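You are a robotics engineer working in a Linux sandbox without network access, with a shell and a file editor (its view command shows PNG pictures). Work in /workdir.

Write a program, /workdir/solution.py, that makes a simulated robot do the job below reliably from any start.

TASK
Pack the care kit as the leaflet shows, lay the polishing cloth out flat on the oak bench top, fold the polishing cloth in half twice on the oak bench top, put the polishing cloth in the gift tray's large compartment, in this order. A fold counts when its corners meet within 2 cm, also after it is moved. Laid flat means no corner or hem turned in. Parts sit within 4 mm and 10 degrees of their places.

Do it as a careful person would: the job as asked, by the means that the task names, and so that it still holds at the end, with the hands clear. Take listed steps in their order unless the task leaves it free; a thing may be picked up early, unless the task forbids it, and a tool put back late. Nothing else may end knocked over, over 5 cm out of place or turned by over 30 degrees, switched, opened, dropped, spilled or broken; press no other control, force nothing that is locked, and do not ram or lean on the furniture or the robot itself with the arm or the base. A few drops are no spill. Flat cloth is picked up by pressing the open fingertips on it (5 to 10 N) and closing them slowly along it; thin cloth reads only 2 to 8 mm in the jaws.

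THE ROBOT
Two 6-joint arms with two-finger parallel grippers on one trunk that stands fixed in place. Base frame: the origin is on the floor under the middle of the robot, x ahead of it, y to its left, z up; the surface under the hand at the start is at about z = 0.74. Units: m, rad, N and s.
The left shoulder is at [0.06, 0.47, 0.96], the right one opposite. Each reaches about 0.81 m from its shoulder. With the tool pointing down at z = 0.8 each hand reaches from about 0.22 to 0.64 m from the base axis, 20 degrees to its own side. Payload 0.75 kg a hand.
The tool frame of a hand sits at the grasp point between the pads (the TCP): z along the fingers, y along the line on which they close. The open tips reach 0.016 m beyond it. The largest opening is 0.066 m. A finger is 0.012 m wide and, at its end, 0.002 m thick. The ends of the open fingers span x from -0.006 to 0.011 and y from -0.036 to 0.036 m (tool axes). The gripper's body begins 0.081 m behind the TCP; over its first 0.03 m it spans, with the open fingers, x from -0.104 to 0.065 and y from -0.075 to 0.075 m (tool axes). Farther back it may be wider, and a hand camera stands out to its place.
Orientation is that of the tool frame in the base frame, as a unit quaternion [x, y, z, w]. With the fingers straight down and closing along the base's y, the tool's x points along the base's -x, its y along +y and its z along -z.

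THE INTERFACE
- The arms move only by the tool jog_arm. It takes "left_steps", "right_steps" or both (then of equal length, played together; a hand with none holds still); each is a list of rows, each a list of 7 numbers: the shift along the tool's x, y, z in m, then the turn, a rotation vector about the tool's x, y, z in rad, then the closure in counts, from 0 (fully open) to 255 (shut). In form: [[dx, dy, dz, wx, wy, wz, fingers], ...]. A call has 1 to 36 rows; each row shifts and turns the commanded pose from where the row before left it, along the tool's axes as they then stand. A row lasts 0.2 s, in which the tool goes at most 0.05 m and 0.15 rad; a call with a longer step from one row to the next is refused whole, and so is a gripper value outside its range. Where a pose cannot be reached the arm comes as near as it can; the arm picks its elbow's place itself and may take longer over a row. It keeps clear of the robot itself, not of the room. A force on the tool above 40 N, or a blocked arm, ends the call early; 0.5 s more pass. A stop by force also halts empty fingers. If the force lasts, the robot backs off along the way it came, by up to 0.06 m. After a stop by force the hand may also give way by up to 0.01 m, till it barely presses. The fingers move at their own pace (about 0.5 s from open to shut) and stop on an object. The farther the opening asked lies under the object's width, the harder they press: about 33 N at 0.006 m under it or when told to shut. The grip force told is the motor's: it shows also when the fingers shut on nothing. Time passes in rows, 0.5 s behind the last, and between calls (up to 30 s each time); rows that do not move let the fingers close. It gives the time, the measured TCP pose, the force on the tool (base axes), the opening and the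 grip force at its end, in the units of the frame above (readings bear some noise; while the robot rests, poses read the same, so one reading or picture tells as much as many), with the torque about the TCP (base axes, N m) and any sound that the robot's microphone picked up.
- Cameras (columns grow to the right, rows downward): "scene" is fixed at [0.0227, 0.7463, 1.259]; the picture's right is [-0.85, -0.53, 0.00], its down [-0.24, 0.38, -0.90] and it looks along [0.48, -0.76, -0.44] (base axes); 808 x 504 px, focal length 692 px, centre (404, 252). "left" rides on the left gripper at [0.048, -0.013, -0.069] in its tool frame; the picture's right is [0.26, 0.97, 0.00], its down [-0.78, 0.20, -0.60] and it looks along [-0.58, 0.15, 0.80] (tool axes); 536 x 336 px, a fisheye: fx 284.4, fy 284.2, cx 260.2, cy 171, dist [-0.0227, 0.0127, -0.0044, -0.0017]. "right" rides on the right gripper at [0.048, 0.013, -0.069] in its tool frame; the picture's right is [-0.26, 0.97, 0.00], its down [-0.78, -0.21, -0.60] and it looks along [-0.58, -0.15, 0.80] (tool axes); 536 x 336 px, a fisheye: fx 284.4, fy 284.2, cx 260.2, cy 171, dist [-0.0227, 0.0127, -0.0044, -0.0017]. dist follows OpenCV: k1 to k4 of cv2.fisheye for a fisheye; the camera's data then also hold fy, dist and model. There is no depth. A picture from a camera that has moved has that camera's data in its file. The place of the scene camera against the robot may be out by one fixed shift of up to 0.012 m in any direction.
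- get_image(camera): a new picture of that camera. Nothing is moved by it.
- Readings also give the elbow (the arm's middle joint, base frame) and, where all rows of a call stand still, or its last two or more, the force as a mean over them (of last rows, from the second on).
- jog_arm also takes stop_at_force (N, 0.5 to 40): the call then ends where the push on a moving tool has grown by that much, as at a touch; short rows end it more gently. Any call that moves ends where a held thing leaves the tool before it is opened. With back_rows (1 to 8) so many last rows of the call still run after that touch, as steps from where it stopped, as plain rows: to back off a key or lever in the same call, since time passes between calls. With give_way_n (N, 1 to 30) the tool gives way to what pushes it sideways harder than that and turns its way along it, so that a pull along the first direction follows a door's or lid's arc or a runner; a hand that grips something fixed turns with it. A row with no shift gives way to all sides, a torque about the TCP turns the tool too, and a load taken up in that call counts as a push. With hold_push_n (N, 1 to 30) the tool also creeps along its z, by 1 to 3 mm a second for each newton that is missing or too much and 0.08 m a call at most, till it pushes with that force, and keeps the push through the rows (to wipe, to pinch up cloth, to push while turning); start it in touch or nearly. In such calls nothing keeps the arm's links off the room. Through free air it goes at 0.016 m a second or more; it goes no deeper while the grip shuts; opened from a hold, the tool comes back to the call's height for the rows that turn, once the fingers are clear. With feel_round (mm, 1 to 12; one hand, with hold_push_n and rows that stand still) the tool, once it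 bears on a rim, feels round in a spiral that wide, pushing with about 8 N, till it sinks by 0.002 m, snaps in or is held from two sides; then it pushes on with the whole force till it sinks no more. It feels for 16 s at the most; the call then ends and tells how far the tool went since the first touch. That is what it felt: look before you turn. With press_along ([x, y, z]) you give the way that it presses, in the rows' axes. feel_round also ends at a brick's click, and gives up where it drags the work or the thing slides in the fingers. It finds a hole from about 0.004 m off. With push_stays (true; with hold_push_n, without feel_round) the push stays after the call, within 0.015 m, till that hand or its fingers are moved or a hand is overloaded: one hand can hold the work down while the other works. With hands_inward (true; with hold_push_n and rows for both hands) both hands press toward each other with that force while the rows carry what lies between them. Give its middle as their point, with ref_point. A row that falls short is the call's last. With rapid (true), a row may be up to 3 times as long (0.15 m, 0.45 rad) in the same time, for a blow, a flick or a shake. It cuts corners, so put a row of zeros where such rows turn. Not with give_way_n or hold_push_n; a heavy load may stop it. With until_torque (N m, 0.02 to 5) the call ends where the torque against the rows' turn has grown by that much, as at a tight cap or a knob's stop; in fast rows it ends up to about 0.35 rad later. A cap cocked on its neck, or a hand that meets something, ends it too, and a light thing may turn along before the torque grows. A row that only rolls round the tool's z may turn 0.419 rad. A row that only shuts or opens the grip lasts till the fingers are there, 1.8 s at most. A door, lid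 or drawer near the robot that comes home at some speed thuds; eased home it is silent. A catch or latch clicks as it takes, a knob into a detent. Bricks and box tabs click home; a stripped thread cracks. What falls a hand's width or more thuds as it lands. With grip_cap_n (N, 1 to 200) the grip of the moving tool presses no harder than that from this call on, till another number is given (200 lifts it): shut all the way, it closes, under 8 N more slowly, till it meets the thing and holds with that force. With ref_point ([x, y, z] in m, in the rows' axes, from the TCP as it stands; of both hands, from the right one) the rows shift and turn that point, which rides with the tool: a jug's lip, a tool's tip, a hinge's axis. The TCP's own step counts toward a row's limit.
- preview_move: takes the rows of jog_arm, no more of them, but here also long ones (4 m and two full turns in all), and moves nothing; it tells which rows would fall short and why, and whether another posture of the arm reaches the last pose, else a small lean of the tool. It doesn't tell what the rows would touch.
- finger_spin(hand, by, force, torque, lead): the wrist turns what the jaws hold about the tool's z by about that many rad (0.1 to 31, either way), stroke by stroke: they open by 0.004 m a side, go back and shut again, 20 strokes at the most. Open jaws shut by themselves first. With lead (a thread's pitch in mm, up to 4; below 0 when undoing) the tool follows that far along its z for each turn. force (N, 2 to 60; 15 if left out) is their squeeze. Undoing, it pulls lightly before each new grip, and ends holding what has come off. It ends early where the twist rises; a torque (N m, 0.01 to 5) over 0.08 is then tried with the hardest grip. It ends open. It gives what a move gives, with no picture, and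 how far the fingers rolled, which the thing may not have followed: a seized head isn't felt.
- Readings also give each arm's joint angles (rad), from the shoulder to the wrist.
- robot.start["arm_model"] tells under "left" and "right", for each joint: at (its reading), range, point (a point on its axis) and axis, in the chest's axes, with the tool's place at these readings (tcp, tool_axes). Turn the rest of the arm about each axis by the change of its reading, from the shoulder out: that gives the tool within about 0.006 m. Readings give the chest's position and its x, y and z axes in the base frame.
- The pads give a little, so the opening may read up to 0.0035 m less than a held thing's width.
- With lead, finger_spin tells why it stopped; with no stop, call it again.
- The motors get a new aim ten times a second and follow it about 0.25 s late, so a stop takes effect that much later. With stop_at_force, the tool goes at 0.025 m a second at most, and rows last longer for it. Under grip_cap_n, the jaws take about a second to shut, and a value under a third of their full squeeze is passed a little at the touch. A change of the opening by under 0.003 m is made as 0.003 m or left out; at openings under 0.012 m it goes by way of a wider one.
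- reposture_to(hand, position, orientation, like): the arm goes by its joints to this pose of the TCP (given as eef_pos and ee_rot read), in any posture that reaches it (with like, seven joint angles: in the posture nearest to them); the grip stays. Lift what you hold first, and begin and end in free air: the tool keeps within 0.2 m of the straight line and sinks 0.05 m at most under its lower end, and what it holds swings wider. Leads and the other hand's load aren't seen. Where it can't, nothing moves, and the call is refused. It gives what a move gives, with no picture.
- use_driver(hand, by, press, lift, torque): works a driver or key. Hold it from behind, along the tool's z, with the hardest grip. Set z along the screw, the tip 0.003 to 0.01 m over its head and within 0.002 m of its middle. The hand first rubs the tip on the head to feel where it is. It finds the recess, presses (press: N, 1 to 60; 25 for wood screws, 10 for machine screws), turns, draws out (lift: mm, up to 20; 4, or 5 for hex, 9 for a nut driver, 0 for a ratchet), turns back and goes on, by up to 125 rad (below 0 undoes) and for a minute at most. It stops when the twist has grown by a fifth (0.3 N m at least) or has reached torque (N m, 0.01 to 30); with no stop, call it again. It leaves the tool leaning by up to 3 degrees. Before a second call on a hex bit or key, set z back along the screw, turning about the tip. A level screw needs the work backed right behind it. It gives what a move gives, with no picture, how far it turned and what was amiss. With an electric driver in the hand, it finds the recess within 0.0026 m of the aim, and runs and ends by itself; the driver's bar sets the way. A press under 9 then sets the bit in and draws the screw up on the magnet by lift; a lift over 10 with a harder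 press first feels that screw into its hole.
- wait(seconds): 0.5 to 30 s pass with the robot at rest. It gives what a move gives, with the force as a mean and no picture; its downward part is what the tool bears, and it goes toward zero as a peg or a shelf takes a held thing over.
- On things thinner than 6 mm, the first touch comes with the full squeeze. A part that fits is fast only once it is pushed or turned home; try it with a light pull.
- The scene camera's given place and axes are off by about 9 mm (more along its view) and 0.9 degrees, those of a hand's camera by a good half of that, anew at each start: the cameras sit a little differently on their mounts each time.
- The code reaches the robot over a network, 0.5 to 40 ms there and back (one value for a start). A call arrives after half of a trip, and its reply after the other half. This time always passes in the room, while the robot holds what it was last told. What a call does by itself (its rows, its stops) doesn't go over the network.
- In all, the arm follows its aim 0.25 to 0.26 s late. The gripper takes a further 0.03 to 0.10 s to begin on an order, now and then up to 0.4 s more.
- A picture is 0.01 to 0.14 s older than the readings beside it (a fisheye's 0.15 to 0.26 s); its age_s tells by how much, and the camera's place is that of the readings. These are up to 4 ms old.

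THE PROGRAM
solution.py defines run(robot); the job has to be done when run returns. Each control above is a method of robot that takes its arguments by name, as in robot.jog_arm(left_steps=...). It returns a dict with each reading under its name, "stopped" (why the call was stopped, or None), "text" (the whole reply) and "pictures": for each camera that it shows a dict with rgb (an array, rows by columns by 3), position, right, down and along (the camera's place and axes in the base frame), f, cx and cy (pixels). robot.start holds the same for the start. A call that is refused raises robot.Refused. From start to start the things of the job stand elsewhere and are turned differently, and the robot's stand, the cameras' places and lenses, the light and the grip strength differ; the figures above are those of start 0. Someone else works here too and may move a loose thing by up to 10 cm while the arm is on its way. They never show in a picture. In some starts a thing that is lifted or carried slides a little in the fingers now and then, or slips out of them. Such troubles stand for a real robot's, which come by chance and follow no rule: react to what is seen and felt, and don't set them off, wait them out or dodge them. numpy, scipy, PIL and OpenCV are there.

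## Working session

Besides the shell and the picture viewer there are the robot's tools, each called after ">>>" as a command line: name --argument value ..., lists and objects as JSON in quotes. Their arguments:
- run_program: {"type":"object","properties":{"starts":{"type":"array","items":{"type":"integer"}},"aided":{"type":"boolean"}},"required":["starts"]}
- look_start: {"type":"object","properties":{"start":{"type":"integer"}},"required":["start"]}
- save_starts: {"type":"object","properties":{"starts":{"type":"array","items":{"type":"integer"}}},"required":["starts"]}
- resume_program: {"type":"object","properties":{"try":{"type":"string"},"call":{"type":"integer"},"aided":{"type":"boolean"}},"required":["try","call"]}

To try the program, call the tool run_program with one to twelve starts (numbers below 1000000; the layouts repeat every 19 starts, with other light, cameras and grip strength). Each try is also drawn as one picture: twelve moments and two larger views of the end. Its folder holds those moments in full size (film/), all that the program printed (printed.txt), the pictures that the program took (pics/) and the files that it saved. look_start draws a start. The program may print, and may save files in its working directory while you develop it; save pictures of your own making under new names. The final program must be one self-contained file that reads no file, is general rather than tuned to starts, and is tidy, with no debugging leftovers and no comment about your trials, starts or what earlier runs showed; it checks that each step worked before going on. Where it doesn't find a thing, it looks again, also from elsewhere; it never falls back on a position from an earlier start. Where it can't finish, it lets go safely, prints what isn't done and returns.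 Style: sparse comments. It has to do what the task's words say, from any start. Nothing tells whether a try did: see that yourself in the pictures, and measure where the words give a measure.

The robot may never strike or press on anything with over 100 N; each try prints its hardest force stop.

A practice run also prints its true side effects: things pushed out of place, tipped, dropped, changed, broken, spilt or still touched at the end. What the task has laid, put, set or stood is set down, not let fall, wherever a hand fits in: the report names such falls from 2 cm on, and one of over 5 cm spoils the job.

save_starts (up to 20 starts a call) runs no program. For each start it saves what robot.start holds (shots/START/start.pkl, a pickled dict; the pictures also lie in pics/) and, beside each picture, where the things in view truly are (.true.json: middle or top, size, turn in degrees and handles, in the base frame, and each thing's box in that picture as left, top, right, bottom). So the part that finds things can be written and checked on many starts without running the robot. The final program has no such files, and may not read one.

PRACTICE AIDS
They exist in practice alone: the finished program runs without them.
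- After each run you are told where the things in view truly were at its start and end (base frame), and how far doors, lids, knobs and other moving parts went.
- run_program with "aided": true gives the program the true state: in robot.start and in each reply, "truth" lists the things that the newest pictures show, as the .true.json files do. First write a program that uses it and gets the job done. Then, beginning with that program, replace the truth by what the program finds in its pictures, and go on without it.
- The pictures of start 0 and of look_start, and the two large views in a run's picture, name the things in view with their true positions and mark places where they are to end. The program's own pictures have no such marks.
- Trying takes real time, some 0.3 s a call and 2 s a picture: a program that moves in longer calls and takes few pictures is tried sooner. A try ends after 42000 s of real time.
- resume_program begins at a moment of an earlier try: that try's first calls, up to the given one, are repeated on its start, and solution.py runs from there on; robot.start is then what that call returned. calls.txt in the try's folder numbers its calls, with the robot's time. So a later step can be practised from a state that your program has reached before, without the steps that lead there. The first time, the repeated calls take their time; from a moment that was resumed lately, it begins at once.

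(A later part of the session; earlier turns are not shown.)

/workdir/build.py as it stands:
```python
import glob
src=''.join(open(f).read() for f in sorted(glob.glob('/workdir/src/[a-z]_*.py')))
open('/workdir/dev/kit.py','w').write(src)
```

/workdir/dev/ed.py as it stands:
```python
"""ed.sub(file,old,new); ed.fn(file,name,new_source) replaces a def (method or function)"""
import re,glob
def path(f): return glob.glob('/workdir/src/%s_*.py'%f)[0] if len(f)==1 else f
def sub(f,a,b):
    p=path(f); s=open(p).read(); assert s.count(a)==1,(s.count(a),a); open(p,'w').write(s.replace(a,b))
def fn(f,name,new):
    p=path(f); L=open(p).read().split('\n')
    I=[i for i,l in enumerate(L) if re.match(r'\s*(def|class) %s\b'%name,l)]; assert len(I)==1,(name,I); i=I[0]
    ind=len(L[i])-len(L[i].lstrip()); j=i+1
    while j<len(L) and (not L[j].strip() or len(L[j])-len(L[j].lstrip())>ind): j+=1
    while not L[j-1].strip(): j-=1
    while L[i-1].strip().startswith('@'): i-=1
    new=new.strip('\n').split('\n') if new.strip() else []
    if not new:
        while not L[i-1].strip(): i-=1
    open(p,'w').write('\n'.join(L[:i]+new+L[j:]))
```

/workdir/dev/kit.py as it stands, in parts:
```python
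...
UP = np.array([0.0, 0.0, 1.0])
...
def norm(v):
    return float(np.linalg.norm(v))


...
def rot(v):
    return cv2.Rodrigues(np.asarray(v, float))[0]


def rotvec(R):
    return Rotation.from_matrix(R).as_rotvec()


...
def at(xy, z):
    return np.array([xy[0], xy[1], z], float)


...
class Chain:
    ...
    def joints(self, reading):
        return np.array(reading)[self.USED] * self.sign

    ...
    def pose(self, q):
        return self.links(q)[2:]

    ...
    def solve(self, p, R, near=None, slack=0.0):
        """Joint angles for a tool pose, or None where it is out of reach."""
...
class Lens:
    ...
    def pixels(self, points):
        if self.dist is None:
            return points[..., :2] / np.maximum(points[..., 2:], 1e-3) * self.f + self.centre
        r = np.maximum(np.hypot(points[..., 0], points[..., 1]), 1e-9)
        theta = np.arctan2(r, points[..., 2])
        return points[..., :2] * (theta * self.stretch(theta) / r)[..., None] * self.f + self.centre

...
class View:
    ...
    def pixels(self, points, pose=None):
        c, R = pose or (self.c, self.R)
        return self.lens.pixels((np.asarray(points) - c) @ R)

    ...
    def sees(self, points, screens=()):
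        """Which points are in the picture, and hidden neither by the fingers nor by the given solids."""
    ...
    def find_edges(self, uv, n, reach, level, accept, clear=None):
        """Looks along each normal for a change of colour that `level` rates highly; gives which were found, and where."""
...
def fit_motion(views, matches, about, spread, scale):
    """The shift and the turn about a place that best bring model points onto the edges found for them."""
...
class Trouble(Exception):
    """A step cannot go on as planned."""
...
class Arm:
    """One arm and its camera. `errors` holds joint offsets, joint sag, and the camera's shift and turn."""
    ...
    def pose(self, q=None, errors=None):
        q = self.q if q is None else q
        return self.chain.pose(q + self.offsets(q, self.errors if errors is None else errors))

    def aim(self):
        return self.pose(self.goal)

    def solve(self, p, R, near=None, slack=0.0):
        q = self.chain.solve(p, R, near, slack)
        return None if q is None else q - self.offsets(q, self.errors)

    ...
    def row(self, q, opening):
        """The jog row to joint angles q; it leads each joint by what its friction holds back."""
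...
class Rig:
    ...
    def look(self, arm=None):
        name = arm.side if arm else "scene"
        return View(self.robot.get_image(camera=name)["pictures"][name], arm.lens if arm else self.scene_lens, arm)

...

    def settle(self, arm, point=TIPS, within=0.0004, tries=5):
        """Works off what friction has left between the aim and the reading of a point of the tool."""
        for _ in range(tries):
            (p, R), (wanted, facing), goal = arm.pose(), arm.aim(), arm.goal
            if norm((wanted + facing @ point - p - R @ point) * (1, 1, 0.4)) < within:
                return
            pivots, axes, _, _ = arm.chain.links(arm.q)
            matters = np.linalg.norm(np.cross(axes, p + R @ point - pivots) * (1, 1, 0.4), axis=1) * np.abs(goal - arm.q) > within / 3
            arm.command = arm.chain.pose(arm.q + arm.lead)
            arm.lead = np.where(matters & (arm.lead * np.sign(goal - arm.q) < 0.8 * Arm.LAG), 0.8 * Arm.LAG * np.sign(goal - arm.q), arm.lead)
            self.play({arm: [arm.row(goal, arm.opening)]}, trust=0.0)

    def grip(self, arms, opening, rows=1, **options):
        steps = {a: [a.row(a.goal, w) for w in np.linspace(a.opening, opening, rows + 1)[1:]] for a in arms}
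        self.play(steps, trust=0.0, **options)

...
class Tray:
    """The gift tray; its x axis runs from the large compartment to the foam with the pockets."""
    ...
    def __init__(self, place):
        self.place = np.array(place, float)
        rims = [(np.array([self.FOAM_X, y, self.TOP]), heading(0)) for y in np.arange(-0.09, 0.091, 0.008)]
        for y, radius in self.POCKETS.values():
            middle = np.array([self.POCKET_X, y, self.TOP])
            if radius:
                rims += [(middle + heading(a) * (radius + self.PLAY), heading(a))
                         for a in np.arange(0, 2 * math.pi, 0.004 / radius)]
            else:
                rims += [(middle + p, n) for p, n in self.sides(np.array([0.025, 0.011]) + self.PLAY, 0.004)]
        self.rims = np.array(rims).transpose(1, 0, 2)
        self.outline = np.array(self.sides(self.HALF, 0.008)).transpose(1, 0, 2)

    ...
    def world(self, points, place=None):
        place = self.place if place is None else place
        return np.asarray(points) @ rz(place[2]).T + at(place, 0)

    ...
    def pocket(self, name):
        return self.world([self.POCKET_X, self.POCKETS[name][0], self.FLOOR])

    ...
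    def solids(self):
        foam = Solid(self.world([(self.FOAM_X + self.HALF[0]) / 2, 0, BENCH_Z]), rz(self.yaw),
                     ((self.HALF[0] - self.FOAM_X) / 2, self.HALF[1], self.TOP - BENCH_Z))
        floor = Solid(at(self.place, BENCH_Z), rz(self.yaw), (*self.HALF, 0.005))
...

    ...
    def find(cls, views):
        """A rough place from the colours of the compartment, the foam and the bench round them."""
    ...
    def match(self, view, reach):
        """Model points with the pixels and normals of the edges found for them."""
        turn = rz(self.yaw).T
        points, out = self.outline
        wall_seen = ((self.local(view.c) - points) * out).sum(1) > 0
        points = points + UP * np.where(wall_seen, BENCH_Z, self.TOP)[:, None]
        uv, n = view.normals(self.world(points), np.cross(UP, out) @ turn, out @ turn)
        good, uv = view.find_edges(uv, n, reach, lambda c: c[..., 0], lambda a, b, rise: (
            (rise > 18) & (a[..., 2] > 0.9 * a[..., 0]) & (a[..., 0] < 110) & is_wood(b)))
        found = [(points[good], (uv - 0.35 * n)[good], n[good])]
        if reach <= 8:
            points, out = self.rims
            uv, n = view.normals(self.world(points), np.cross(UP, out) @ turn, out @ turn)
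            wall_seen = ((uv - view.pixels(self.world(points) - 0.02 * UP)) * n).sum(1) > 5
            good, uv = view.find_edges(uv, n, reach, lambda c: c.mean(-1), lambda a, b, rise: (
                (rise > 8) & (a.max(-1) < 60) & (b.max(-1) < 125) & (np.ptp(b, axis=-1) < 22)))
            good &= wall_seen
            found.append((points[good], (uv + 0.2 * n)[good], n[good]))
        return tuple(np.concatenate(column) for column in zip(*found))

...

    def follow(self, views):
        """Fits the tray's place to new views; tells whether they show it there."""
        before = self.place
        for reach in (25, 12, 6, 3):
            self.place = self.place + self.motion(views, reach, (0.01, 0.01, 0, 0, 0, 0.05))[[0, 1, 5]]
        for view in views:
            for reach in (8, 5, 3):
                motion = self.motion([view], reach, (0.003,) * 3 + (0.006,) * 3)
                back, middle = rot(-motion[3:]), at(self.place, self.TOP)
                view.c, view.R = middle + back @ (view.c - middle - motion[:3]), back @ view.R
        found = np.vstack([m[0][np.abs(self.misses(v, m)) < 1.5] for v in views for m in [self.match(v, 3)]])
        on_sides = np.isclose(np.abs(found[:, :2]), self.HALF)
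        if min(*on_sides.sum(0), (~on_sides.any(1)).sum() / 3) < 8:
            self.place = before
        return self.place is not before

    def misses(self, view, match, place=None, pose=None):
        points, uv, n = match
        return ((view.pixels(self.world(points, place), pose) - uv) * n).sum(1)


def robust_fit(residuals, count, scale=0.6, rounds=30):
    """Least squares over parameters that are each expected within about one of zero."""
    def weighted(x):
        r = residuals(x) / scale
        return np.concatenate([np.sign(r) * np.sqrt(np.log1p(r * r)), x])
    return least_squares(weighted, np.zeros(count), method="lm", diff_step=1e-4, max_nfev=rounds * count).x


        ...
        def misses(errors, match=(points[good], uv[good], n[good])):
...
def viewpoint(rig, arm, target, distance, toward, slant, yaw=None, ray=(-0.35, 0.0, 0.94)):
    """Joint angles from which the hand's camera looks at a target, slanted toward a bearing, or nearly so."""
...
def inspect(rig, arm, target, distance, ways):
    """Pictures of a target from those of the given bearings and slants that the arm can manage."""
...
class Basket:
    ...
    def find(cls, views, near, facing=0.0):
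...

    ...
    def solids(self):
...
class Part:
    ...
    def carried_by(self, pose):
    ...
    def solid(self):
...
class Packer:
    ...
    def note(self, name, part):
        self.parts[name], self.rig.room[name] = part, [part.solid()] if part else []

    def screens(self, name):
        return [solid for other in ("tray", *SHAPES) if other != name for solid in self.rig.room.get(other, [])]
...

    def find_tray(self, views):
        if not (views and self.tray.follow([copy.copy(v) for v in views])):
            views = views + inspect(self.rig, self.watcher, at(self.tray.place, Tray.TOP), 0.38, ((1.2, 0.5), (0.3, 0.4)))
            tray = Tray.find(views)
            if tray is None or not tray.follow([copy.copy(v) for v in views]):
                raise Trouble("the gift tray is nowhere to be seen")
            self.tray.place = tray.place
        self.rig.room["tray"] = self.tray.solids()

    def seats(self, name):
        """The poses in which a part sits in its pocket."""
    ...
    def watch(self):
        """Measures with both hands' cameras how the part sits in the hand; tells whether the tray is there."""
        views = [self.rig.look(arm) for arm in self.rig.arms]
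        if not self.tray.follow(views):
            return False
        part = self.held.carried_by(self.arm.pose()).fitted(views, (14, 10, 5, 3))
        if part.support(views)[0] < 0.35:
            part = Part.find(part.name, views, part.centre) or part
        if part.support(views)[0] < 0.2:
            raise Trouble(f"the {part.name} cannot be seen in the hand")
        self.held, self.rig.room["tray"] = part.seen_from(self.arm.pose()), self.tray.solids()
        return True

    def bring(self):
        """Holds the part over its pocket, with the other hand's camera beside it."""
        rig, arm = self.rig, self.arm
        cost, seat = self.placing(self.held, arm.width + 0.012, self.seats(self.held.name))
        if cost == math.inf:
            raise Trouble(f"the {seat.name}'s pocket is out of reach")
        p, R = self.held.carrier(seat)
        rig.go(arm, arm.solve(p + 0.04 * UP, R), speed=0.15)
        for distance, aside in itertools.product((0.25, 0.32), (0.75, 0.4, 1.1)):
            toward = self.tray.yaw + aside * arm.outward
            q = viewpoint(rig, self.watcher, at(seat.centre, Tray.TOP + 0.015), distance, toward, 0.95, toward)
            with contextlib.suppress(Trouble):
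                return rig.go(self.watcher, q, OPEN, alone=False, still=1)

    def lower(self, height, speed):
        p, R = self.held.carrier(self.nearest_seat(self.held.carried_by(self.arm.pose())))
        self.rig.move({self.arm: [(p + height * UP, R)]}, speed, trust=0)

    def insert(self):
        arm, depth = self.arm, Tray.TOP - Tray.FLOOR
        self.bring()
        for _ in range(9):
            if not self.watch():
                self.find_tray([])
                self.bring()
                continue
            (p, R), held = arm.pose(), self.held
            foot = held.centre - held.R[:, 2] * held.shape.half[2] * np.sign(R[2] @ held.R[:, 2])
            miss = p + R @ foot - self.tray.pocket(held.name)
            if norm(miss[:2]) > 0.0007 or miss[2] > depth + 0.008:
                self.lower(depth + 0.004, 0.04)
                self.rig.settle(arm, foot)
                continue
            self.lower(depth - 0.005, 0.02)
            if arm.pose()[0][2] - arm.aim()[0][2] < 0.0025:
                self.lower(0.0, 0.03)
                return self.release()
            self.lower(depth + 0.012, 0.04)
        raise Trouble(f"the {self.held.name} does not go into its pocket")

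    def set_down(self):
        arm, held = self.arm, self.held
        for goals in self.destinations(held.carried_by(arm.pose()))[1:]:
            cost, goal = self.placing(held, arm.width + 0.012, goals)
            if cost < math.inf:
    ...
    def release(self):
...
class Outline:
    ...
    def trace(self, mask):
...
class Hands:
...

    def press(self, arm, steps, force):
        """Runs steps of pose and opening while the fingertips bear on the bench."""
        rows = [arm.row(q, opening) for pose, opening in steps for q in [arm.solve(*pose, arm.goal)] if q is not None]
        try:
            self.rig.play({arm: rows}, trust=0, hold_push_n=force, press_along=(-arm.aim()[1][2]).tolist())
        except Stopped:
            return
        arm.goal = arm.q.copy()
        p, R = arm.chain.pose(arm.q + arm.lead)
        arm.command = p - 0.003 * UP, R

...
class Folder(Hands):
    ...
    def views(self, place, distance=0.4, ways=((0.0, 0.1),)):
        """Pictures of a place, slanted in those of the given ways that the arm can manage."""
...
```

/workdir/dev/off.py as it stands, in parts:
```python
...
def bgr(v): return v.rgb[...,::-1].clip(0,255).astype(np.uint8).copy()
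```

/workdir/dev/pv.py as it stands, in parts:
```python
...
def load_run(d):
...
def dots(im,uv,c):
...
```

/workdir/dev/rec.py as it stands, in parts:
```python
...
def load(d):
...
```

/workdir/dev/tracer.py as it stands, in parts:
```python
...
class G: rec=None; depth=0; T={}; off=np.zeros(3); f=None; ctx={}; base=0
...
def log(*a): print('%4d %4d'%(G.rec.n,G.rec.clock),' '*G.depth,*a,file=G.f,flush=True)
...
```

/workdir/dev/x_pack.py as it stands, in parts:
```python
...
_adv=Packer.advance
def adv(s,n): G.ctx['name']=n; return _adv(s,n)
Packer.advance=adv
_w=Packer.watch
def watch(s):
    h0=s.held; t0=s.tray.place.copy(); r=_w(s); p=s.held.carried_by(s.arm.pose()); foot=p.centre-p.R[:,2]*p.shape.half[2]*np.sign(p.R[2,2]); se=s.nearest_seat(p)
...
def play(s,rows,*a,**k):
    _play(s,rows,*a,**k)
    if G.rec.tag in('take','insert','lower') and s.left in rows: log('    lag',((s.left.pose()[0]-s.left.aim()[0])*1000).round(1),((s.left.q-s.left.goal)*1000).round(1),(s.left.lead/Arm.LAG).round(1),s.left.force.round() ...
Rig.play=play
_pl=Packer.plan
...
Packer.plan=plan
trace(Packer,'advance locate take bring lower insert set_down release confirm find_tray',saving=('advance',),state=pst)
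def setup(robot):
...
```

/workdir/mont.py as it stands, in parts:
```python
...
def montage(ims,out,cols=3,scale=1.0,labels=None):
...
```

```bash
cd /workdir && cat runs/047_*/log.txt
```

```text
  11   12  0 0.001 [-0.1, 0.0, 0.0, 2.1, 1.4, 0.1, 1.9, 0.0] [ 5.4  0.7 -0.1  0.1  0.3  4. ]
  25   23  0 -0.001 [0.0, 0.0, 0.0, 0.0, 0.0, -0.6, -1.5, -1.1, -1.1, -0.7, -0.8, -1.9, 0.0, -1.5] [ -9.3   1.6  -0.4   5.2  -0.8 -13. ]
  35   30  0 0.001 [-0.2, 0.0, 0.0, 2.2, 1.9, 1.5, -0.2, 0.0, -0.0, 0.1] [ 5.4  2.9  7.2 -5.4 -6.8  9. ]
  43   36  4 0.002 [-0.4, -3.2, 8.8, 1.7, 0.0, 0.0, 0.0, 4.0] [ 2.2 -0.3  4.8 -5.  11.   5. ]
  57   47  4 -0.002 [0.0, 1.2, 3.6, 0.0, 0.3, -1.9, -0.2, -9.2, 0.0, 0.1, 0.0, -7.1, 0.2, 0.0] [  0.4   0.1  -8.2   5.1 -13.2  -1. ]
  67   54  4 0.002 [0.0, -0.1, 0.0, -3.1, 5.1, 0.1, -0.1, 0.0, 0.0, 5.2] [ 0.   0.3  0.3 -5.   7.1  3. ]
  74   59  2 0.003 [0.1, 9.2, 0.7, 1.4, 6.1, 0.2, -0.5] [  0.6   0.1  17.3   5.1   7.2 -10. ]
  88   70  2 -0.003 [0.4, -0.2, -4.3, -1.5, 0.3, -4.8, -2.1, 0.0, -8.2, -1.5, -2.2, -1.3, -6.4, -4.1] [ -0.   -1.  -35.7   0.    3.8   0. ]
  92   73  1 0.002 [0.2, -0.2, 2.6, 0.5] [ 0.2  3.1 -0.6  0.  -7.8 -2. ]
```

```bash
cd /workdir/dev && python3 - <<'E'
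from off import *
L=load('/workdir/runs/047_start1'); arm=Arm(L[0][3],'left')
for n,name,kw,r,tag in L[3:58]:
    q=arm.chain.joints(r['left_joint angles']); p,R=arm.chain.pose(q); Rr=Rotation.from_quat(r['left_ee_rot']).as_matrix()
    if n==3: q0=q; p0=np.array(r['left_eef_pos']); R0=Rr; print(r['text'][:600])
    if n<16 or n>34: print(n,((q-q0)*1000).round(),((r['left_eef_pos']-p0)*1000).round(1),((p-r['left_eef_pos'])*1000).round(1),(rotvec(Rr@R0.T)*1000).round(),(rotvec(R@Rr.T)*1000).round())
E
```

```text
clock: 6.7
left_eef_pos: [0.5185, 0.0618, 0.8354]
left_ee_rot: [0.369, 0.906, -0.059, 0.199]
left_ft_force: [3.0, -2.6, 5.6]
left_ft_torque: [0.13, 0.26, 0.01]
left_width: 0.0205
left_grasp_force: 0.1
left_joint angles: [0.735, 0.787, 0.0, 1.164, -0.035, 0.773, -0.019]
left_elbow: [0.249, 0.299, 1.1301]
right_eef_pos: [0.3267, -0.4151, 1.0266]
right_ee_rot: [-0.006, 0.999, 0.031, -0.002]
right_ft_force: [10.3, 3.4, 3.9]
right_ft_torque: [-0.13, 0.33, -0.03]
right_width: 0.0659
right_grasp_force: 0.0
right_joint angles: [0.157, -0.283, 0.0, 1.983, 0.065, 1.436, 0.134]
right_elbow: [0.034, -0.47
3 [0. 0. 0. 0. 0. 0.] [0. 0. 0.] [ 0.2 -0.2  0.3] [0. 0. 0.] [-0. -0. -0.]
4 [ 0.  0.  0.  0.  0. -2.] [ 0.  -0.1  0. ] [ 0.2 -0.1  0.3] [-1. -2.  2.] [ 0.  2. -0.]
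5 [ 0.  0.  0.  0.  0. -2.] [ 0.  -0.1  0. ] [ 0.2 -0.1  0.3] [-1. -2.  2.] [ 0.  2. -0.]
6 [0. 0. 0. 0. 0. 0.] [ 0.  -0.1  0. ] [ 0.2 -0.1  0.3] [-1. -2.  2.] [ 1.  1. -2.]
7 [2. 0. 0. 0. 0. 0.] [ 1.   0.7 -0.4] [0.  0.1 0.7] [-0.  1.  3.] [ 0. -1. -1.]
8 [4. 0. 0. 0. 0. 0.] [ 1.4  1.5 -0.7] [0.4 0.2 1. ] [-0.  1.  3.] [ 0. -1.  1.]
9 [4. 0. 0. 0. 0. 0.] [ 1.5  1.5 -0.7] [0.3 0.2 1. ] [-0.  1.  3.] [ 0. -1.  1.]
10 [5. 2. 0. 0. 0. 4.] [ 2.1  2.6 -0.4] [-0.  -0.3 -0.5] [ 1. -1.  2.] [ 1.  1. -1.]
11 [5. 2. 0. 0. 0. 4.] [ 2.1  2.6 -0.4] [-0.  -0.3 -0.5] [ 1. -1.  2.] [ 1.  1. -1.]
12 [5. 2. 0. 0. 0. 4.] [ 2.1  2.6 -0.4] [-0.  -0.3 -0.5] [ 1. -1.  2.] [ 1.  1. -1.]
13 [5. 2. 0. 0. 0. 4.] [ 2.1  2.6 -0.6] [-0.  -0.3 -0.3] [ 1. -1.  2.] [ 1.  1. -1.]
14 [5. 2. 0. 0. 0. 4.] [ 2.1  2.6 -1. ] [-0.  -0.3  0.1] [ 1. -1.  2.] [ 1.  1. -1.]
15 [5. 2. 0. 0. 0. 4.] [ 2.1  2.6 -1. ] [-0.  -0.3  0.1] [ 1. -1.  2.] [ 1.  1. -1.]
35 [ 2.  5.  7.  0. -7.  0.] [-0.4  1.5 -5. ] [0.3 0.2 0.3] [1. 4. 2.] [ 2. -1. -1.]
36 [ 2.  5.  9.  0. -7.  0.] [-0.2  2.2 -5.4] [-0.3 -0.1  0. ] [4. 5. 3.] [ 1. -0. -1.]
37 [  2.   5.  12.   0. -10.   0.] [-0.5  2.4 -6.5] [-0.3 -0.1  0.3] [4. 7. 2.] [-0. -2. -1.]
38 [ 2.  5. 12.  3. -2.  0.] [-1.6  3.9 -7.1] [ 0.  -0.3  0.3] [12.  9.  2.] [ 0.  0. -2.]
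39 [ 2.  5. 12.  3.  0.  0.] [-1.7  4.1 -7.2] [-0.1 -0.2  0.2] [13. 11.  2.] [ 1. -0. -2.]
40 [ 2.  5. 12.  3.  0.  0.] [-1.7  4.1 -7.2] [-0.1 -0.2  0.2] [13. 11.  2.] [ 1. -0. -2.]
41 [ 2.  5. 12.  3.  0.  0.] [-1.7  4.1 -7.2] [-0.1 -0.2  0.2] [13. 11.  2.] [ 1. -0. -2.]
42 [ 2.  5. 12.  3.  0.  0.] [-1.7  4.1 -7.2] [-0.1 -0.2  0.2] [13. 11.  2.] [ 1. -0. -2.]
43 [ 4.  5. 12. -5.  4.  5.] [-2.5  4.3 -7.4] [0.2 0.2 0.1] [11. 17.  1.] [ 1. -0.  0.]
44 [ 4.  5. 12. -5.  4.  5.] [-2.5  4.3 -7.4] [0.2 0.2 0.1] [11. 17.  1.] [ 1. -0.  0.]
45 [ 4.  5. 12. -5.  5.  5.] [-2.6  4.6 -7.5] [0.2 0.  0.1] [13. 17.  1.] [-0.  1. -0.]
46 [ 4.  5.  9. -5.  9.  5.] [-2.1  4.5 -6.5] [-0.2  0.  -0.2] [13. 17.  1.] [ 0.  2. -0.]
47 [ 4.  5.  9. -5.  9.  5.] [-2.1  4.5 -6.5] [-0.2  0.  -0.2] [13. 17.  1.] [ 0.  2. -0.]
48 [ 4.  5.  7. -7.  9.  7.] [-2.   4.2 -6.4] [-0.  -0.3  0.4] [12. 17. -1.] [-0.  0.  1.]
49 [ 4.  5.  4. -7.  7.  7.] [-1.1  3.2 -4.8] [-0.  -0.1  0.1] [ 8. 14. -2.] [-0. -0.  2.]
50 [ 4.  5.  4. -7.  7.  7.] [-1.   3.1 -4.7] [-0.1 -0.  -0. ] [ 8. 14. -2.] [-0. -0.  2.]
51 [ 4.  5.  4.  5. -2. -9.] [ 1.5  3.2 -3.9] [-0.3 -0.  -0.1] [6. 3. 8.] [-1.  1.  2.]
52 [ 4.  5.  4.  5. -2. -9.] [ 1.5  3.2 -3.9] [-0.3 -0.  -0.1] [6. 3. 8.] [-1.  1.  2.]
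53 [ 4.  5.  4.  5. -2. -9.] [ 1.5  3.3 -3.9] [-0.3 -0.1 -0.1] [6. 3. 8.] [-1.  1.  2.]
54 [ 4.  5.  4.  5. -2. -9.] [ 1.5  3.3 -3.9] [-0.3 -0.1 -0.1] [6. 3. 8.] [-1.  1.  2.]
55 [ 4.  5.  4.  2. -9.  2.] [ 1.8  1.7 -3.5] [0.1 0.3 0.1] [ 1. -2.  2.] [ 1.  0. -1.]
56 [ 4.  5.  4.  0. -9.  4.] [ 1.7  1.7 -3.5] [-0.   0.1  0.1] [ 1. -2.  2.] [ 0.  1. -3.]
57 [ 4.  5.  4.  0. -9.  4.] [ 1.7  1.7 -3.5] [-0.   0.1  0.1] [ 1. -2.  2.] [ 0.  1. -3.]
```

```bash
cd /workdir && python3 - <<'E'
import sys; sys.path[:0]=['/workdir/dev']
from ed import *
sub('e','''            wall_seen = ((uv - view.pixels(self.world(points) - 0.02 * UP)) * n).sum(1) > 5
            good, uv = view.find_edges(uv, n, reach, lambda c: c.mean(-1), lambda a, b, rise: (
                (rise > 8) & (a.max(-1) < 60) & (b.max(-1) < 125) & (np.ptp(b, axis=-1) < 22)))
            good &= wall_seen
''','''            deep = np.abs(((uv - view.pixels(self.world(points) - 0.02 * UP)) * n).sum(1)) > 5
            good, uv = view.find_edges(uv, n, reach, lambda c: c[..., 0], lambda a, b, rise: (
                (rise > 5) & (a[..., 0] < 0.78 * b[..., 0]) & (b.max(-1) < 125) & (np.ptp(b, axis=-1) < 18)))
            good &= deep
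''')
fn('e','follow','''
    def follow(self, views):
        """Fits the tray's place to new views, then each view to the tray; tells whether they show it."""
        before = self.place
        for reaches in ((8, 5, 3), (40, 20, 12, 8, 5, 3)):
            for reach in reaches:
                self.place = self.place + self.motion(views, reach, (0.01, 0.01, 0, 0, 0, 0.05))[[0, 1, 5]]
            fitted = [self.registered(copy.copy(view)) for view in views]
            if max(map(self.support, fitted), default=0) > 0.3:
                views[:] = fitted
                return True
            self.place = before
        return False

    def registered(self, view):
        for reach in (6, 4, 3):
            motion = self.motion([view], reach, (0.002,) * 3 + (0.004,) * 3)
            back, middle = rot(-motion[3:]), at(self.place, self.TOP)
            view.c, view.R = middle + back @ (view.c - middle - motion[:3]), back @ view.R
        return view

    def support(self, view):
        """The share of the pockets' rims that a view bears out."""
        match, rims = self.match(view, 3), self.rims[0]
        points = match[0][np.abs(self.misses(view, match)) < 1.2]
        found = ((np.abs(points[:, 0] - self.POCKET_X) < 0.03) & (np.abs(points[:, 1]) < 0.105)).sum()
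        return found / max(40, view.sees(self.world(rims[rims[:, 0] > self.FOAM_X])).sum())
''')
E
python3 build.py; cat > dev/p7.py <<'E'
from pv import *
ims=[]
for d in ('046_start0','046_start13'):
  ctx,V,L,off=load_run(d); tray=ctx['pk'].tray; p=tray.place.copy()
  N=[n for n in V if V[n].tag=='insert'][:10]
  print('survey',[round(float(tray.support(tray.registered(V[n]))),2) for n in list(V)[:22]])
  for a,b in zip(N[::2],N[1::2]):
    out=[]
    for dp in ([.012,0,0],[0,.015,0],[-.02,.02,.05],[0,.045,0],[.04,-.03,.1]):
        tray.place=p+dp; vs=[V[a],V[b]]; ok=tray.follow(vs); out.append('%d'%(norm((tray.place-p)*[1,1,.1])*1000) if ok else '-')
    tray.place=p.copy(); vs=[V[a],V[b]]; print(a,tray.follow(vs),((tray.place-p)*1000).round(1),[round(float(tray.support(v)),2) for v in vs],[((v.c-V[v.n].c)*1000).round(1) for v in vs],out)
    for v in vs:
        im=bgr(v); m=tray.match(v,3); dots(im,v.pixels(tray.world(tray.rims[0])),(0,255,255)); dots(im,m[1],(255,0,255)); ims.append(im[:200])
montage(ims[::2][:3]+ims[1::2][:3]+ims[::2][7:10]+ims[1::2][7:10],'/workdir/tmp/m.png',3)
E
cd dev; python3 p7.py
```

```text
survey [0.1, 0.0, 0.05, 0.06, 0.0, 0.0, 0.0, 0.0, 0.34, 0.15, 0.0, 0.0, 0.08, 0.35, 0.13, 0.22, 0.13, 0.25, 0.21, 0.28, 0.14, 0.12]
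57 False [0. 0. 0.] [0.46, 0.3] [array([0., 0., 0.]), array([0., 0., 0.])] ['-', '-', '-', '-', '-']
83 False [0. 0. 0.] [0.07, 0.67] [array([0., 0., 0.]), array([0., 0., 0.])] ['-', '-', '-', '-', '-']
129 False [0. 0. 0.] [0.2, 0.35] [array([0., 0., 0.]), array([0., 0., 0.])] ['-', '-', '-', '-', '-']
155 False [0. 0. 0.] [0.32, 0.25] [array([0., 0., 0.]), array([0., 0., 0.])] ['-', '-', '-', '-', '-']
184 False [0. 0. 0.] [0.0, 0.55] [array([0., 0., 0.]), array([0., 0., 0.])] ['-', '-', '-', '-', '-']
survey [0.05, 0.0, 0.23, 0.04, 0.0, 0.0, 0.0, 0.0, 0.02, 0.0, 0.02, 0.0, 0.03, 0.26, 0.04, 0.09, 0.13, 0.2, 0.13, 0.1, 0.12, 0.08]
57 False [0. 0. 0.] [0.15, 0.71] [array([0., 0., 0.]), array([0., 0., 0.])] ['-', '-', '-', '-', '-']
84 False [0. 0. 0.] [0.27, 0.78] [array([0., 0., 0.]), array([0., 0., 0.])] ['-', '-', '-', '-', '-']
113 False [0. 0. 0.] [0.06, 0.63] [array([0., 0., 0.]), array([0., 0., 0.])] ['-', '-', '-', '-', '-']
141 False [0. 0. 0.] [0.04, 0.49] [array([0., 0., 0.]), array([0., 0., 0.])] ['-', '-', '-', '-', '-']
183 False [0. 0. 0.] [0.08, 0.6] [array([0., 0., 0.]), array([0., 0., 0.])] ['-', '-', '-', '-', '-']
```

View /workdir/tmp/m.png

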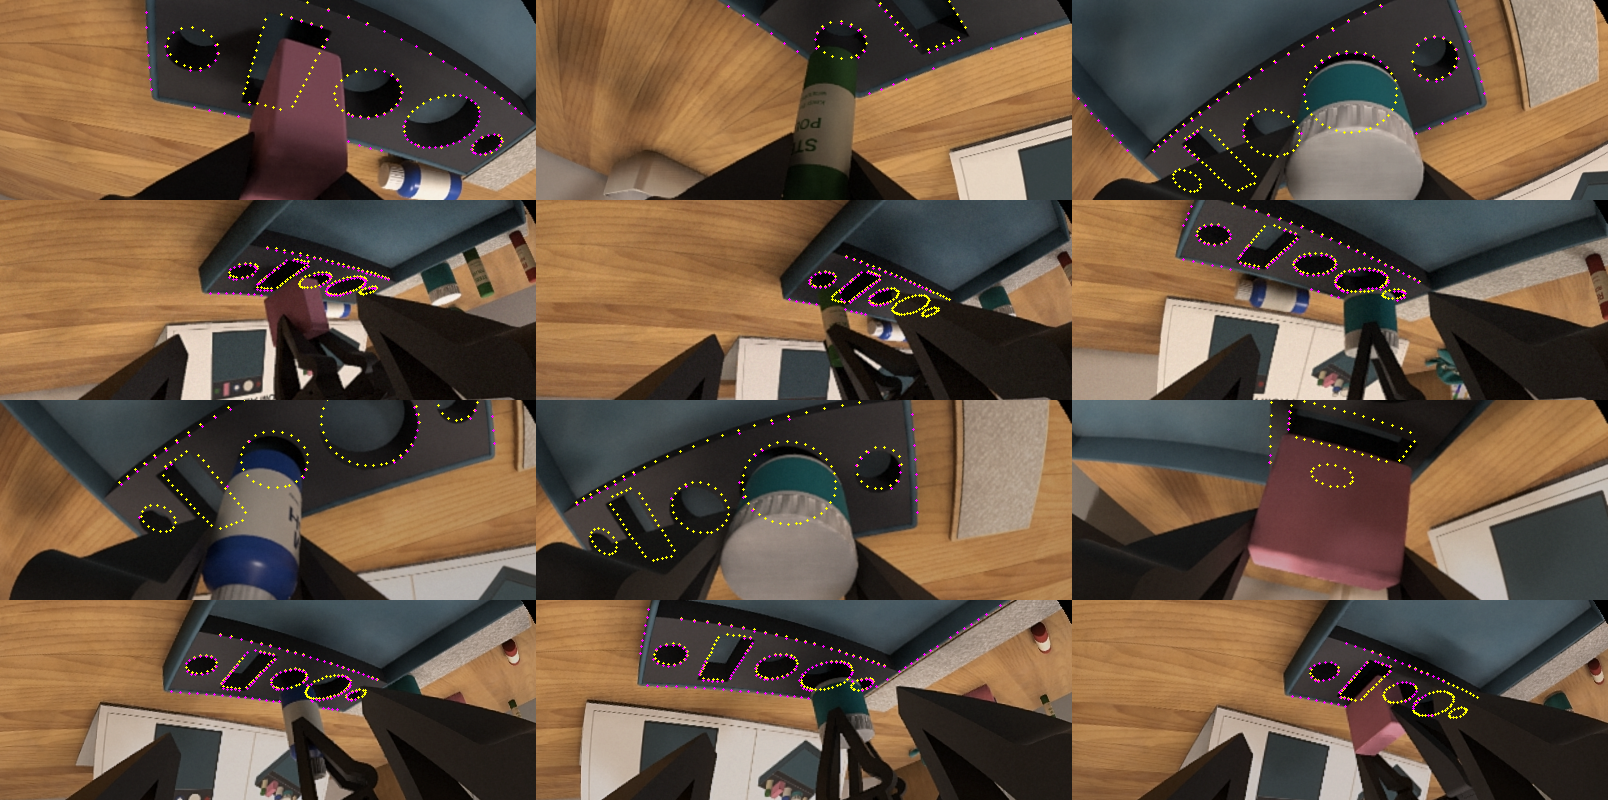

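```bash
cd /workdir && python3 - <<'E'
import sys; sys.path[:0]=['/workdir/dev']
from ed import *
fn('e','motion','''
    def motion(self, views, reach, spread):
        matches = [(self.world(points), uv, n) for view in views for points, uv, n in [self.match(view, reach)]]
        return fit_motion(views, matches, at(self.place, self.TOP), spread, reach / 5)
''')
E
python3 build.py; cd dev; python3 p7.py
```

```text
survey [0.33, 0.0, 0.38, 0.62, 0.0, 0.0, 0.0, 0.0, 0.55, 0.12, 0.15, 0.0, 0.42, 0.52, 0.65, 0.28, 0.57, 0.37, 0.49, 0.65, 0.31, 0.58]
57 True [ 0.8 -1.3 13.8] [0.57, 0.74] [array([ 2.1, -2.1, -0.7]), array([ 3.8, -0.2, -0.4])] ['2', '11', '16', '-', '2']
83 True [ 1.5 -0.8  0.5] [0.55, 0.8] [array([ 1.5, -0.4, -1. ]), array([ 2.1,  1.2, -1.2])] ['1', '1', '-', '-', '1']
129 True [1.  0.3 3.3] [0.44, 0.78] [array([ 0.2,  0.1, -1.2]), array([ 2. ,  1.1, -0.3])] ['1', '1', '1', '-', '1']
155 True [ 1.3 -0.5  4.5] [0.77, 0.74] [array([ 0.5, -1.2, -1.2]), array([ 1.9, -0.1, -1.5])] ['1', '3', '1', '1', '1']
184 True [ 0.6 -1.3  8.7] [0.13, 0.62] [array([ 0.7, -0.7, -1.4]), array([ 2.3,  0. , -0.6])] ['3', '3', '1', '-', '-']
survey [0.27, 0.0, 0.28, 0.6, 0.0, 0.0, 0.0, 0.0, 0.56, 0.0, 0.42, 0.0, 0.3, 0.53, 0.65, 0.35, 0.48, 0.29, 0.53, 0.59, 0.38, 0.56]
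57 True [ 0.4 -1.1  0.6] [0.39, 0.73] [array([ 0.1, -0.7, -1.1]), array([ 3.6, -1. ,  0.7])] ['1', '1', '1', '-', '1']
84 True [ 0.3  0.6 -9.9] [0.66, 0.79] [array([-0.8,  1.2, -2.1]), array([1.2, 0.5, 0.4])] ['1', '8', '17', '-', '1']
113 True [ 1.5  0.9 -3.3] [0.56, 0.78] [array([ 1.2,  2.7, -2.5]), array([ 3.3,  1. , -2. ])] ['1', '8', '1', '-', '1']
141 True [ 1.7 -0.3  0.8] [0.46, 0.73] [array([ 0.8,  1.8, -3. ]), array([ 2.2, -0.4,  0.5])] ['1', '1', '1', '1', '1']
183 True [-1.4 -3.  26.1] [0.22, 0.58] [array([-0.7,  0.2, -3.6]), array([ 2.8, -1.3,  0.4])] ['8', '9', '8', '-', '3']
```

```bash
cd /workdir && python3 - <<'E'
import sys; sys.path[:0]=['/workdir/dev']
from ed import *
fn('e','follow','''
    def follow(self, views):
        """Keeps the tray's place up to date; gives the views fitted to it, or None if they do not show it."""
        def guesses():
            yield before, ()
            yield before, (20, 12, 8, 8, 5, 3)
            yield (Tray.find(views) or self).place, (20, 12, 8, 8, 5, 3)
        before = self.place
        for self.place, reaches in guesses():
            for reach in reaches:
                self.place = self.place + self.motion(views, reach, (0.01, 0.01, 0, 0, 0, 0.03))[[0, 1, 5]]
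            fitted = [self.registered(copy.copy(view)) for view in views]
            if any(self.support(a) > 0.4 and norm(a.c - b.c) < 0.007 for a, b in zip(fitted, views)):
                return fitted
        self.place = before
        return None
''')
fn('e','support','''
    def support(self, view):
        """The share of the foam's edges that a view bears out."""
        match, seen = self.match(view, 3), view.sees(self.world(self.rims[0]), self.contents)
        points = match[0][np.abs(self.misses(view, match)) < 1.2]
        return (np.abs(points[:, :2]) < self.HALF - 0.001).all(1).sum() / max(60, seen.sum())
''')
sub('e','        self.place = np.array(place, float)\n','        self.place, self.contents = np.array(place, float), []\n')
sub('i','''        self.parts[name], self.rig.room[name] = part, [part.solid()] if part else []
''','''        self.parts[name], self.rig.room[name] = part, [part.solid()] if part else []
        self.tray.contents = [part.solid() for part in self.parts.values() if part]
''')
fn('i','find_tray','''
    def find_tray(self, views):
        for distance in (0.0, 0.3, 0.42):
            if distance:
                views = inspect(self.rig, self.watcher, at(self.tray.place, Tray.TOP), distance, ((1.2, 0.5), (0.3, 0.4)))
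            if views and self.tray.follow(views):
                self.rig.room["tray"] = self.tray.solids()
                return
        raise Trouble("the gift tray is nowhere to be seen")
''')
sub('i','''        views = [self.rig.look(arm) for arm in self.rig.arms]
        if not self.tray.follow(views):
            return False
''','''        pocket = self.tray.pocket(self.held.name)
        views = self.tray.follow([self.rig.look(arm) for arm in self.rig.arms])
        if not views or norm(self.tray.pocket(self.held.name) - pocket) > 0.012:
            return False
''')
sub('i','''        views = [self.rig.look(arm) for arm in self.rig.arms]
        self.tray.follow(views)
''','''        views = [self.rig.look(arm) for arm in self.rig.arms]
        views = self.tray.follow(views) or views
''')
sub('i','''            q = viewpoint(rig, self.watcher, at(seat.centre, Tray.TOP + 0.015), distance, toward, 0.95, toward)''','''            q = viewpoint(rig, self.watcher, at(seat.centre, Tray.TOP + 0.025), distance, toward, 0.85, toward)''')
sub('i','''            if norm(miss[:2]) > 0.0007 or miss[2] > depth + 0.008:
                self.lower(depth + 0.004, 0.04)
                self.rig.settle(arm, foot)
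                continue
            self.lower(depth - 0.005, 0.02)
            if arm.pose()[0][2] - arm.aim()[0][2] < 0.0025:
                self.lower(0.0, 0.03)
                return self.release()
            self.lower(depth + 0.012, 0.04)
''','''            self.lower(depth + 0.004, 0.04)
            self.rig.settle(arm, foot)
            if norm(miss[:2]) > 0.002 or miss[2] > depth + 0.012:
                continue
            self.lower(depth - 0.006, 0.02)
            if self.height() > depth - 0.003:
                self.rig.push(arm, [arm.row(arm.goal, 0.0)] * 2, 4, feel_round=3)
            if self.height() < depth - 0.003:
                self.lower(depth / 2, 0.03) if self.height() > depth / 2 else None
            if self.height() < depth - 0.007:
                self.lower(0.0, 0.03)
                return self.release()
            self.lower(depth + 0.008, 0.04)
''')
sub('i','''    def lower(self, height, speed):''','''    def height(self):
        return self.held.carried_by(self.arm.pose()).centre[2] - self.held.shape.half[2] - Tray.FLOOR

    def lower(self, height, speed):''')
sub('d','within=0.0004, tries=5','within=0.0007, tries=4')
sub('d','''    def grip(self, arms''','''    def push(self, arm, rows, force, **options):
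        """Runs rows while the tool bears down with a force."""
        with contextlib.suppress(Stopped):
            self.play({arm: rows}, trust=0, hold_push_n=force, press_along=(-arm.aim()[1][2]).tolist(), **options)
            arm.goal = arm.q.copy()
            p, R = arm.chain.pose(arm.q + arm.lead)
            arm.command = p - 0.003 * UP, R

    def grip(self, arms''')
fn('l','press','''
    def press(self, arm, steps, force):
        """Runs steps of pose and opening while the fingertips bear on the bench."""
        rows = [arm.row(q, opening) for pose, opening in steps for q in [arm.solve(*pose, arm.goal)] if q is not None]
        self.rig.push(arm, rows, force)
''')
sub('/workdir/dev/x_pack.py','''def adv(s,n): G.ctx['name']=n; return''','''def adv(s,n):
    G.ctx['name']=n; G.ctx['count']=G.ctx.get('count',0)+1
    if G.ctx['count']>G.ctx.get('cap',9): raise RuntimeError('cap')
    return''')
sub('/workdir/dev/x_pack.py','''    if G.rec.tag in('take','insert','lower') and s.left in rows: log('    lag',((s.left.pose()[0]-s.left.aim()[0])*1000).round(1),((s.left.q-s.left.goal)*1000).round(1),(s.left.lead/Arm.LAG).round(1),s.left.force.round())
''','''    if 'feel_round' in k: log('  FEEL',G.rec.last['text'].split('chest axes')[-1][55:300].replace('\\n',' '))
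    if G.rec.tag in('insert','lower') and s.left in rows:
        pk=G.ctx['pk']; p=pk.held.carried_by(s.left.pose()); log('    at',((p.centre-p.R[:,2]*p.shape.half[2]*np.sign(p.R[2,2])-pk.tray.pocket(p.name))*1000).round(1),s.left.force.round(),G.rec.tag)
''')
sub('/workdir/dev/x_pack.py',"trace(Packer,'advance locate take bring lower insert","trace(Packer,'advance locate take bring insert")
E
python3 build.py; cp dev/x_pack.py solution.py; grep -B6 -A2 "cannot be set down\|stopped in row\|have missed" runs/046_*/log.txt | grep -v lag | cut -c10-190 | head -30
```

```text
start0/log.txt- 235  455   take@227   w28.3/66.0 T[603, 85, 36] t90
start0/log.txt: 235  455   set_down@235 RAISED Trouble('the gem wash bottle cannot be set down')
start0/log.txt: 235  455  advance@219 RAISED Trouble('the gem wash bottle cannot be set down')
start0/log.txt: 235  455  set_down@235 RAISED Trouble('the gem wash bottle cannot be set down')
start0/log.txt- 241  464   locate@235 silver dip jar [432, 547, 23] t0.6 w66.0/66.0 T[431, 542, 24] t0
start0/log.txt- 241  464     plan kind 0 lean 8 slant 9 held [6, 0, 21]

start13/log.txt- 157  288     plan kind 0 lean 38 slant 52 held [16, 0, 19]
start13/log.txt: 164  299   take@157 RAISED Stopped('stopped in row 1 (left hand): the force on the tool passed its limit at 43 N (the readings are from a
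start13/log.txt: 164  299  advance@150 RAISED Stopped('stopped in row 1 (left hand): the force on the tool passed its limit at 43 N (the readings are from a
start13/log.txt- 166  302  release@164   w49.1/65.9 T[336, 341, 10] t90
start13/log.txt- 172  310   locate@166 buffing block [478, 426, 25] t1.8 w65.9/65.9 T[479, 428, 23] t0

start13/log.txt: 210  383   take@200 RAISED Trouble('the fingers have missed the polish stick')
start13/log.txt: 210  383  advance@193 RAISED Trouble('the fingers have missed the polish stick')
start13/log.txt- 211  384     near left polish stick -5
start13/log.txt- 212  385  release@210   w12.1/65.9 T[376, 689, 32] t0
```

>>> run_program --starts '[1,2]' --aided true

```text
start 1: the program ran to its end; ended at 341 s after 222 calls; force stops 0; side effects: none; picture: runs/048_start1/film.png
truly, at the start (base frame, m): silver dip jar middle [0.44, 0.313, 0.769], turned 39.0 degrees; gem wash bottle middle [0.545, 0.292, 0.786], turned 25.0 degrees; rouge stick middle [0.502, 0.267, 0.78], turned -91.0 degrees; polish stick middle [0.381, 0.28, 0.78], turned 82.0 degrees; buffing block middle [0.295, 0.286, 0.771], turned -71.0 degrees; polishing cloth middle [0.577, -0.387, 0.759], its own corners [[0.698, -0.346, 0.781], [0.531, -0.275, 0.745], [0.455, -0.415, 0.745], [0.626, -0.478, 0.747]], 41% lying open; oak bench top top [0.645, 0.085, 0.74], turned -90.0 degrees; gift tray's large compartment top [0.396, 0.085, 0.745], turned -90.0 degrees; gift tray middle [0.43, 0.085, 0.753], turned -90.0 degrees; care goods board middle [0.435, 0.267, 0.744], turned -91.0 degrees; small basket middle [0.574, -0.384, 0.77], turned -119.0 degrees
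truly, at the end (base frame, m): silver dip jar middle [0.524, 0.129, 0.769], turned -91.0 degrees; gem wash bottle middle [0.524, 0.077, 0.783], turned -28.0 degrees; rouge stick middle [0.523, 0.174, 0.777], turned -127.0 degrees; polish stick middle [0.52, -0.005, 0.777], turned 8.0 degrees; buffing block middle [0.522, 0.032, 0.768], turned 88.0 degrees; polishing cloth middle [0.577, -0.387, 0.759], its own corners [[0.698, -0.346, 0.781], [0.531, -0.275, 0.745], [0.455, -0.415, 0.745], [0.626, -0.478, 0.747]], 41% lying open; oak bench top top [0.645, 0.085, 0.74], turned -90.0 degrees; gift tray's large compartment top [0.399, 0.086, 0.745], turned -91.0 degrees; gift tray middle [0.433, 0.086, 0.753], turned -91.0 degrees; care goods board middle [0.435, 0.267, 0.744], turned -91.0 degrees; care kit leaflet middle [0.764, 0.177, 0.873], turned -80.0 degrees

start 2: the program ran to its end; ended at 394 s after 309 calls; force stops 2, the hardest at 45 N; side effects: none; picture: runs/048_start2/film.png
truly, at the start (base frame, m): silver dip jar middle [0.404, 0.24, 0.772], turned 163.0 degrees; gem wash bottle middle [0.562, 0.265, 0.786], turned -90.0 degrees; rouge stick middle [0.507, 0.265, 0.78], turned -90.0 degrees; polish stick middle [0.352, 0.351, 0.75], turned -180.0 degrees; buffing block middle [0.305, 0.242, 0.771], turned -4.0 degrees; polishing cloth middle [0.484, -0.341, 0.759], its own corners [[0.559, -0.238, 0.781], [0.382, -0.275, 0.745], [0.4, -0.434, 0.745], [0.576, -0.387, 0.747]], 41% lying open; oak bench top top [0.645, 0.085, 0.74], turned -90.0 degrees; gift tray's large compartment top [0.396, 0.085, 0.745], turned -90.0 degrees; gift tray middle [0.43, 0.085, 0.753], turned -90.0 degrees; care goods board middle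 [0.44, 0.265, 0.744], turned -90.0 degrees; small basket middle [0.48, -0.34, 0.77], turned -84.0 degrees
truly, at the end (base frame, m): silver dip jar middle [0.521, 0.127, 0.769], turned 130.0 degrees; rouge stick middle [0.48, 0.429, 0.772], turned -89.0 degrees; polish stick middle [0.352, 0.351, 0.75], turned -180.0 degrees; buffing block middle [0.52, 0.032, 0.768], turned 90.0 degrees; polishing cloth middle [0.484, -0.341, 0.759], its own corners [[0.559, -0.238, 0.781], [0.382, -0.275, 0.745], [0.4, -0.434, 0.745], [0.576, -0.387, 0.747]], 41% lying open; gift tray's large compartment top [0.396, 0.084, 0.745], turned -90.0 degrees; care goods board middle [0.44, 0.265, 0.744], turned -90.0 degrees; teal t-shirt middle [0.627, 0.63, 0.766], its own corners (two of the hem, then the upper outer ends) [[0.604, 0.685, 0.746], [0.651, 0.66, 0.742], [0.593, 0.621, 0.741], [0.773, 0.632, 0.747]], the middle of its top edge [0.665, 0.591, 0.742], 20% lying open; small basket middle [0.48, -0.34, 0.77], turned -84.0 degrees; gift tray middle [0.43, 0.084, 0.753], turned -90.0 degrees; care kit leaflet middle [0.791, 0.133, 0.873], turned -92.0 degrees
```

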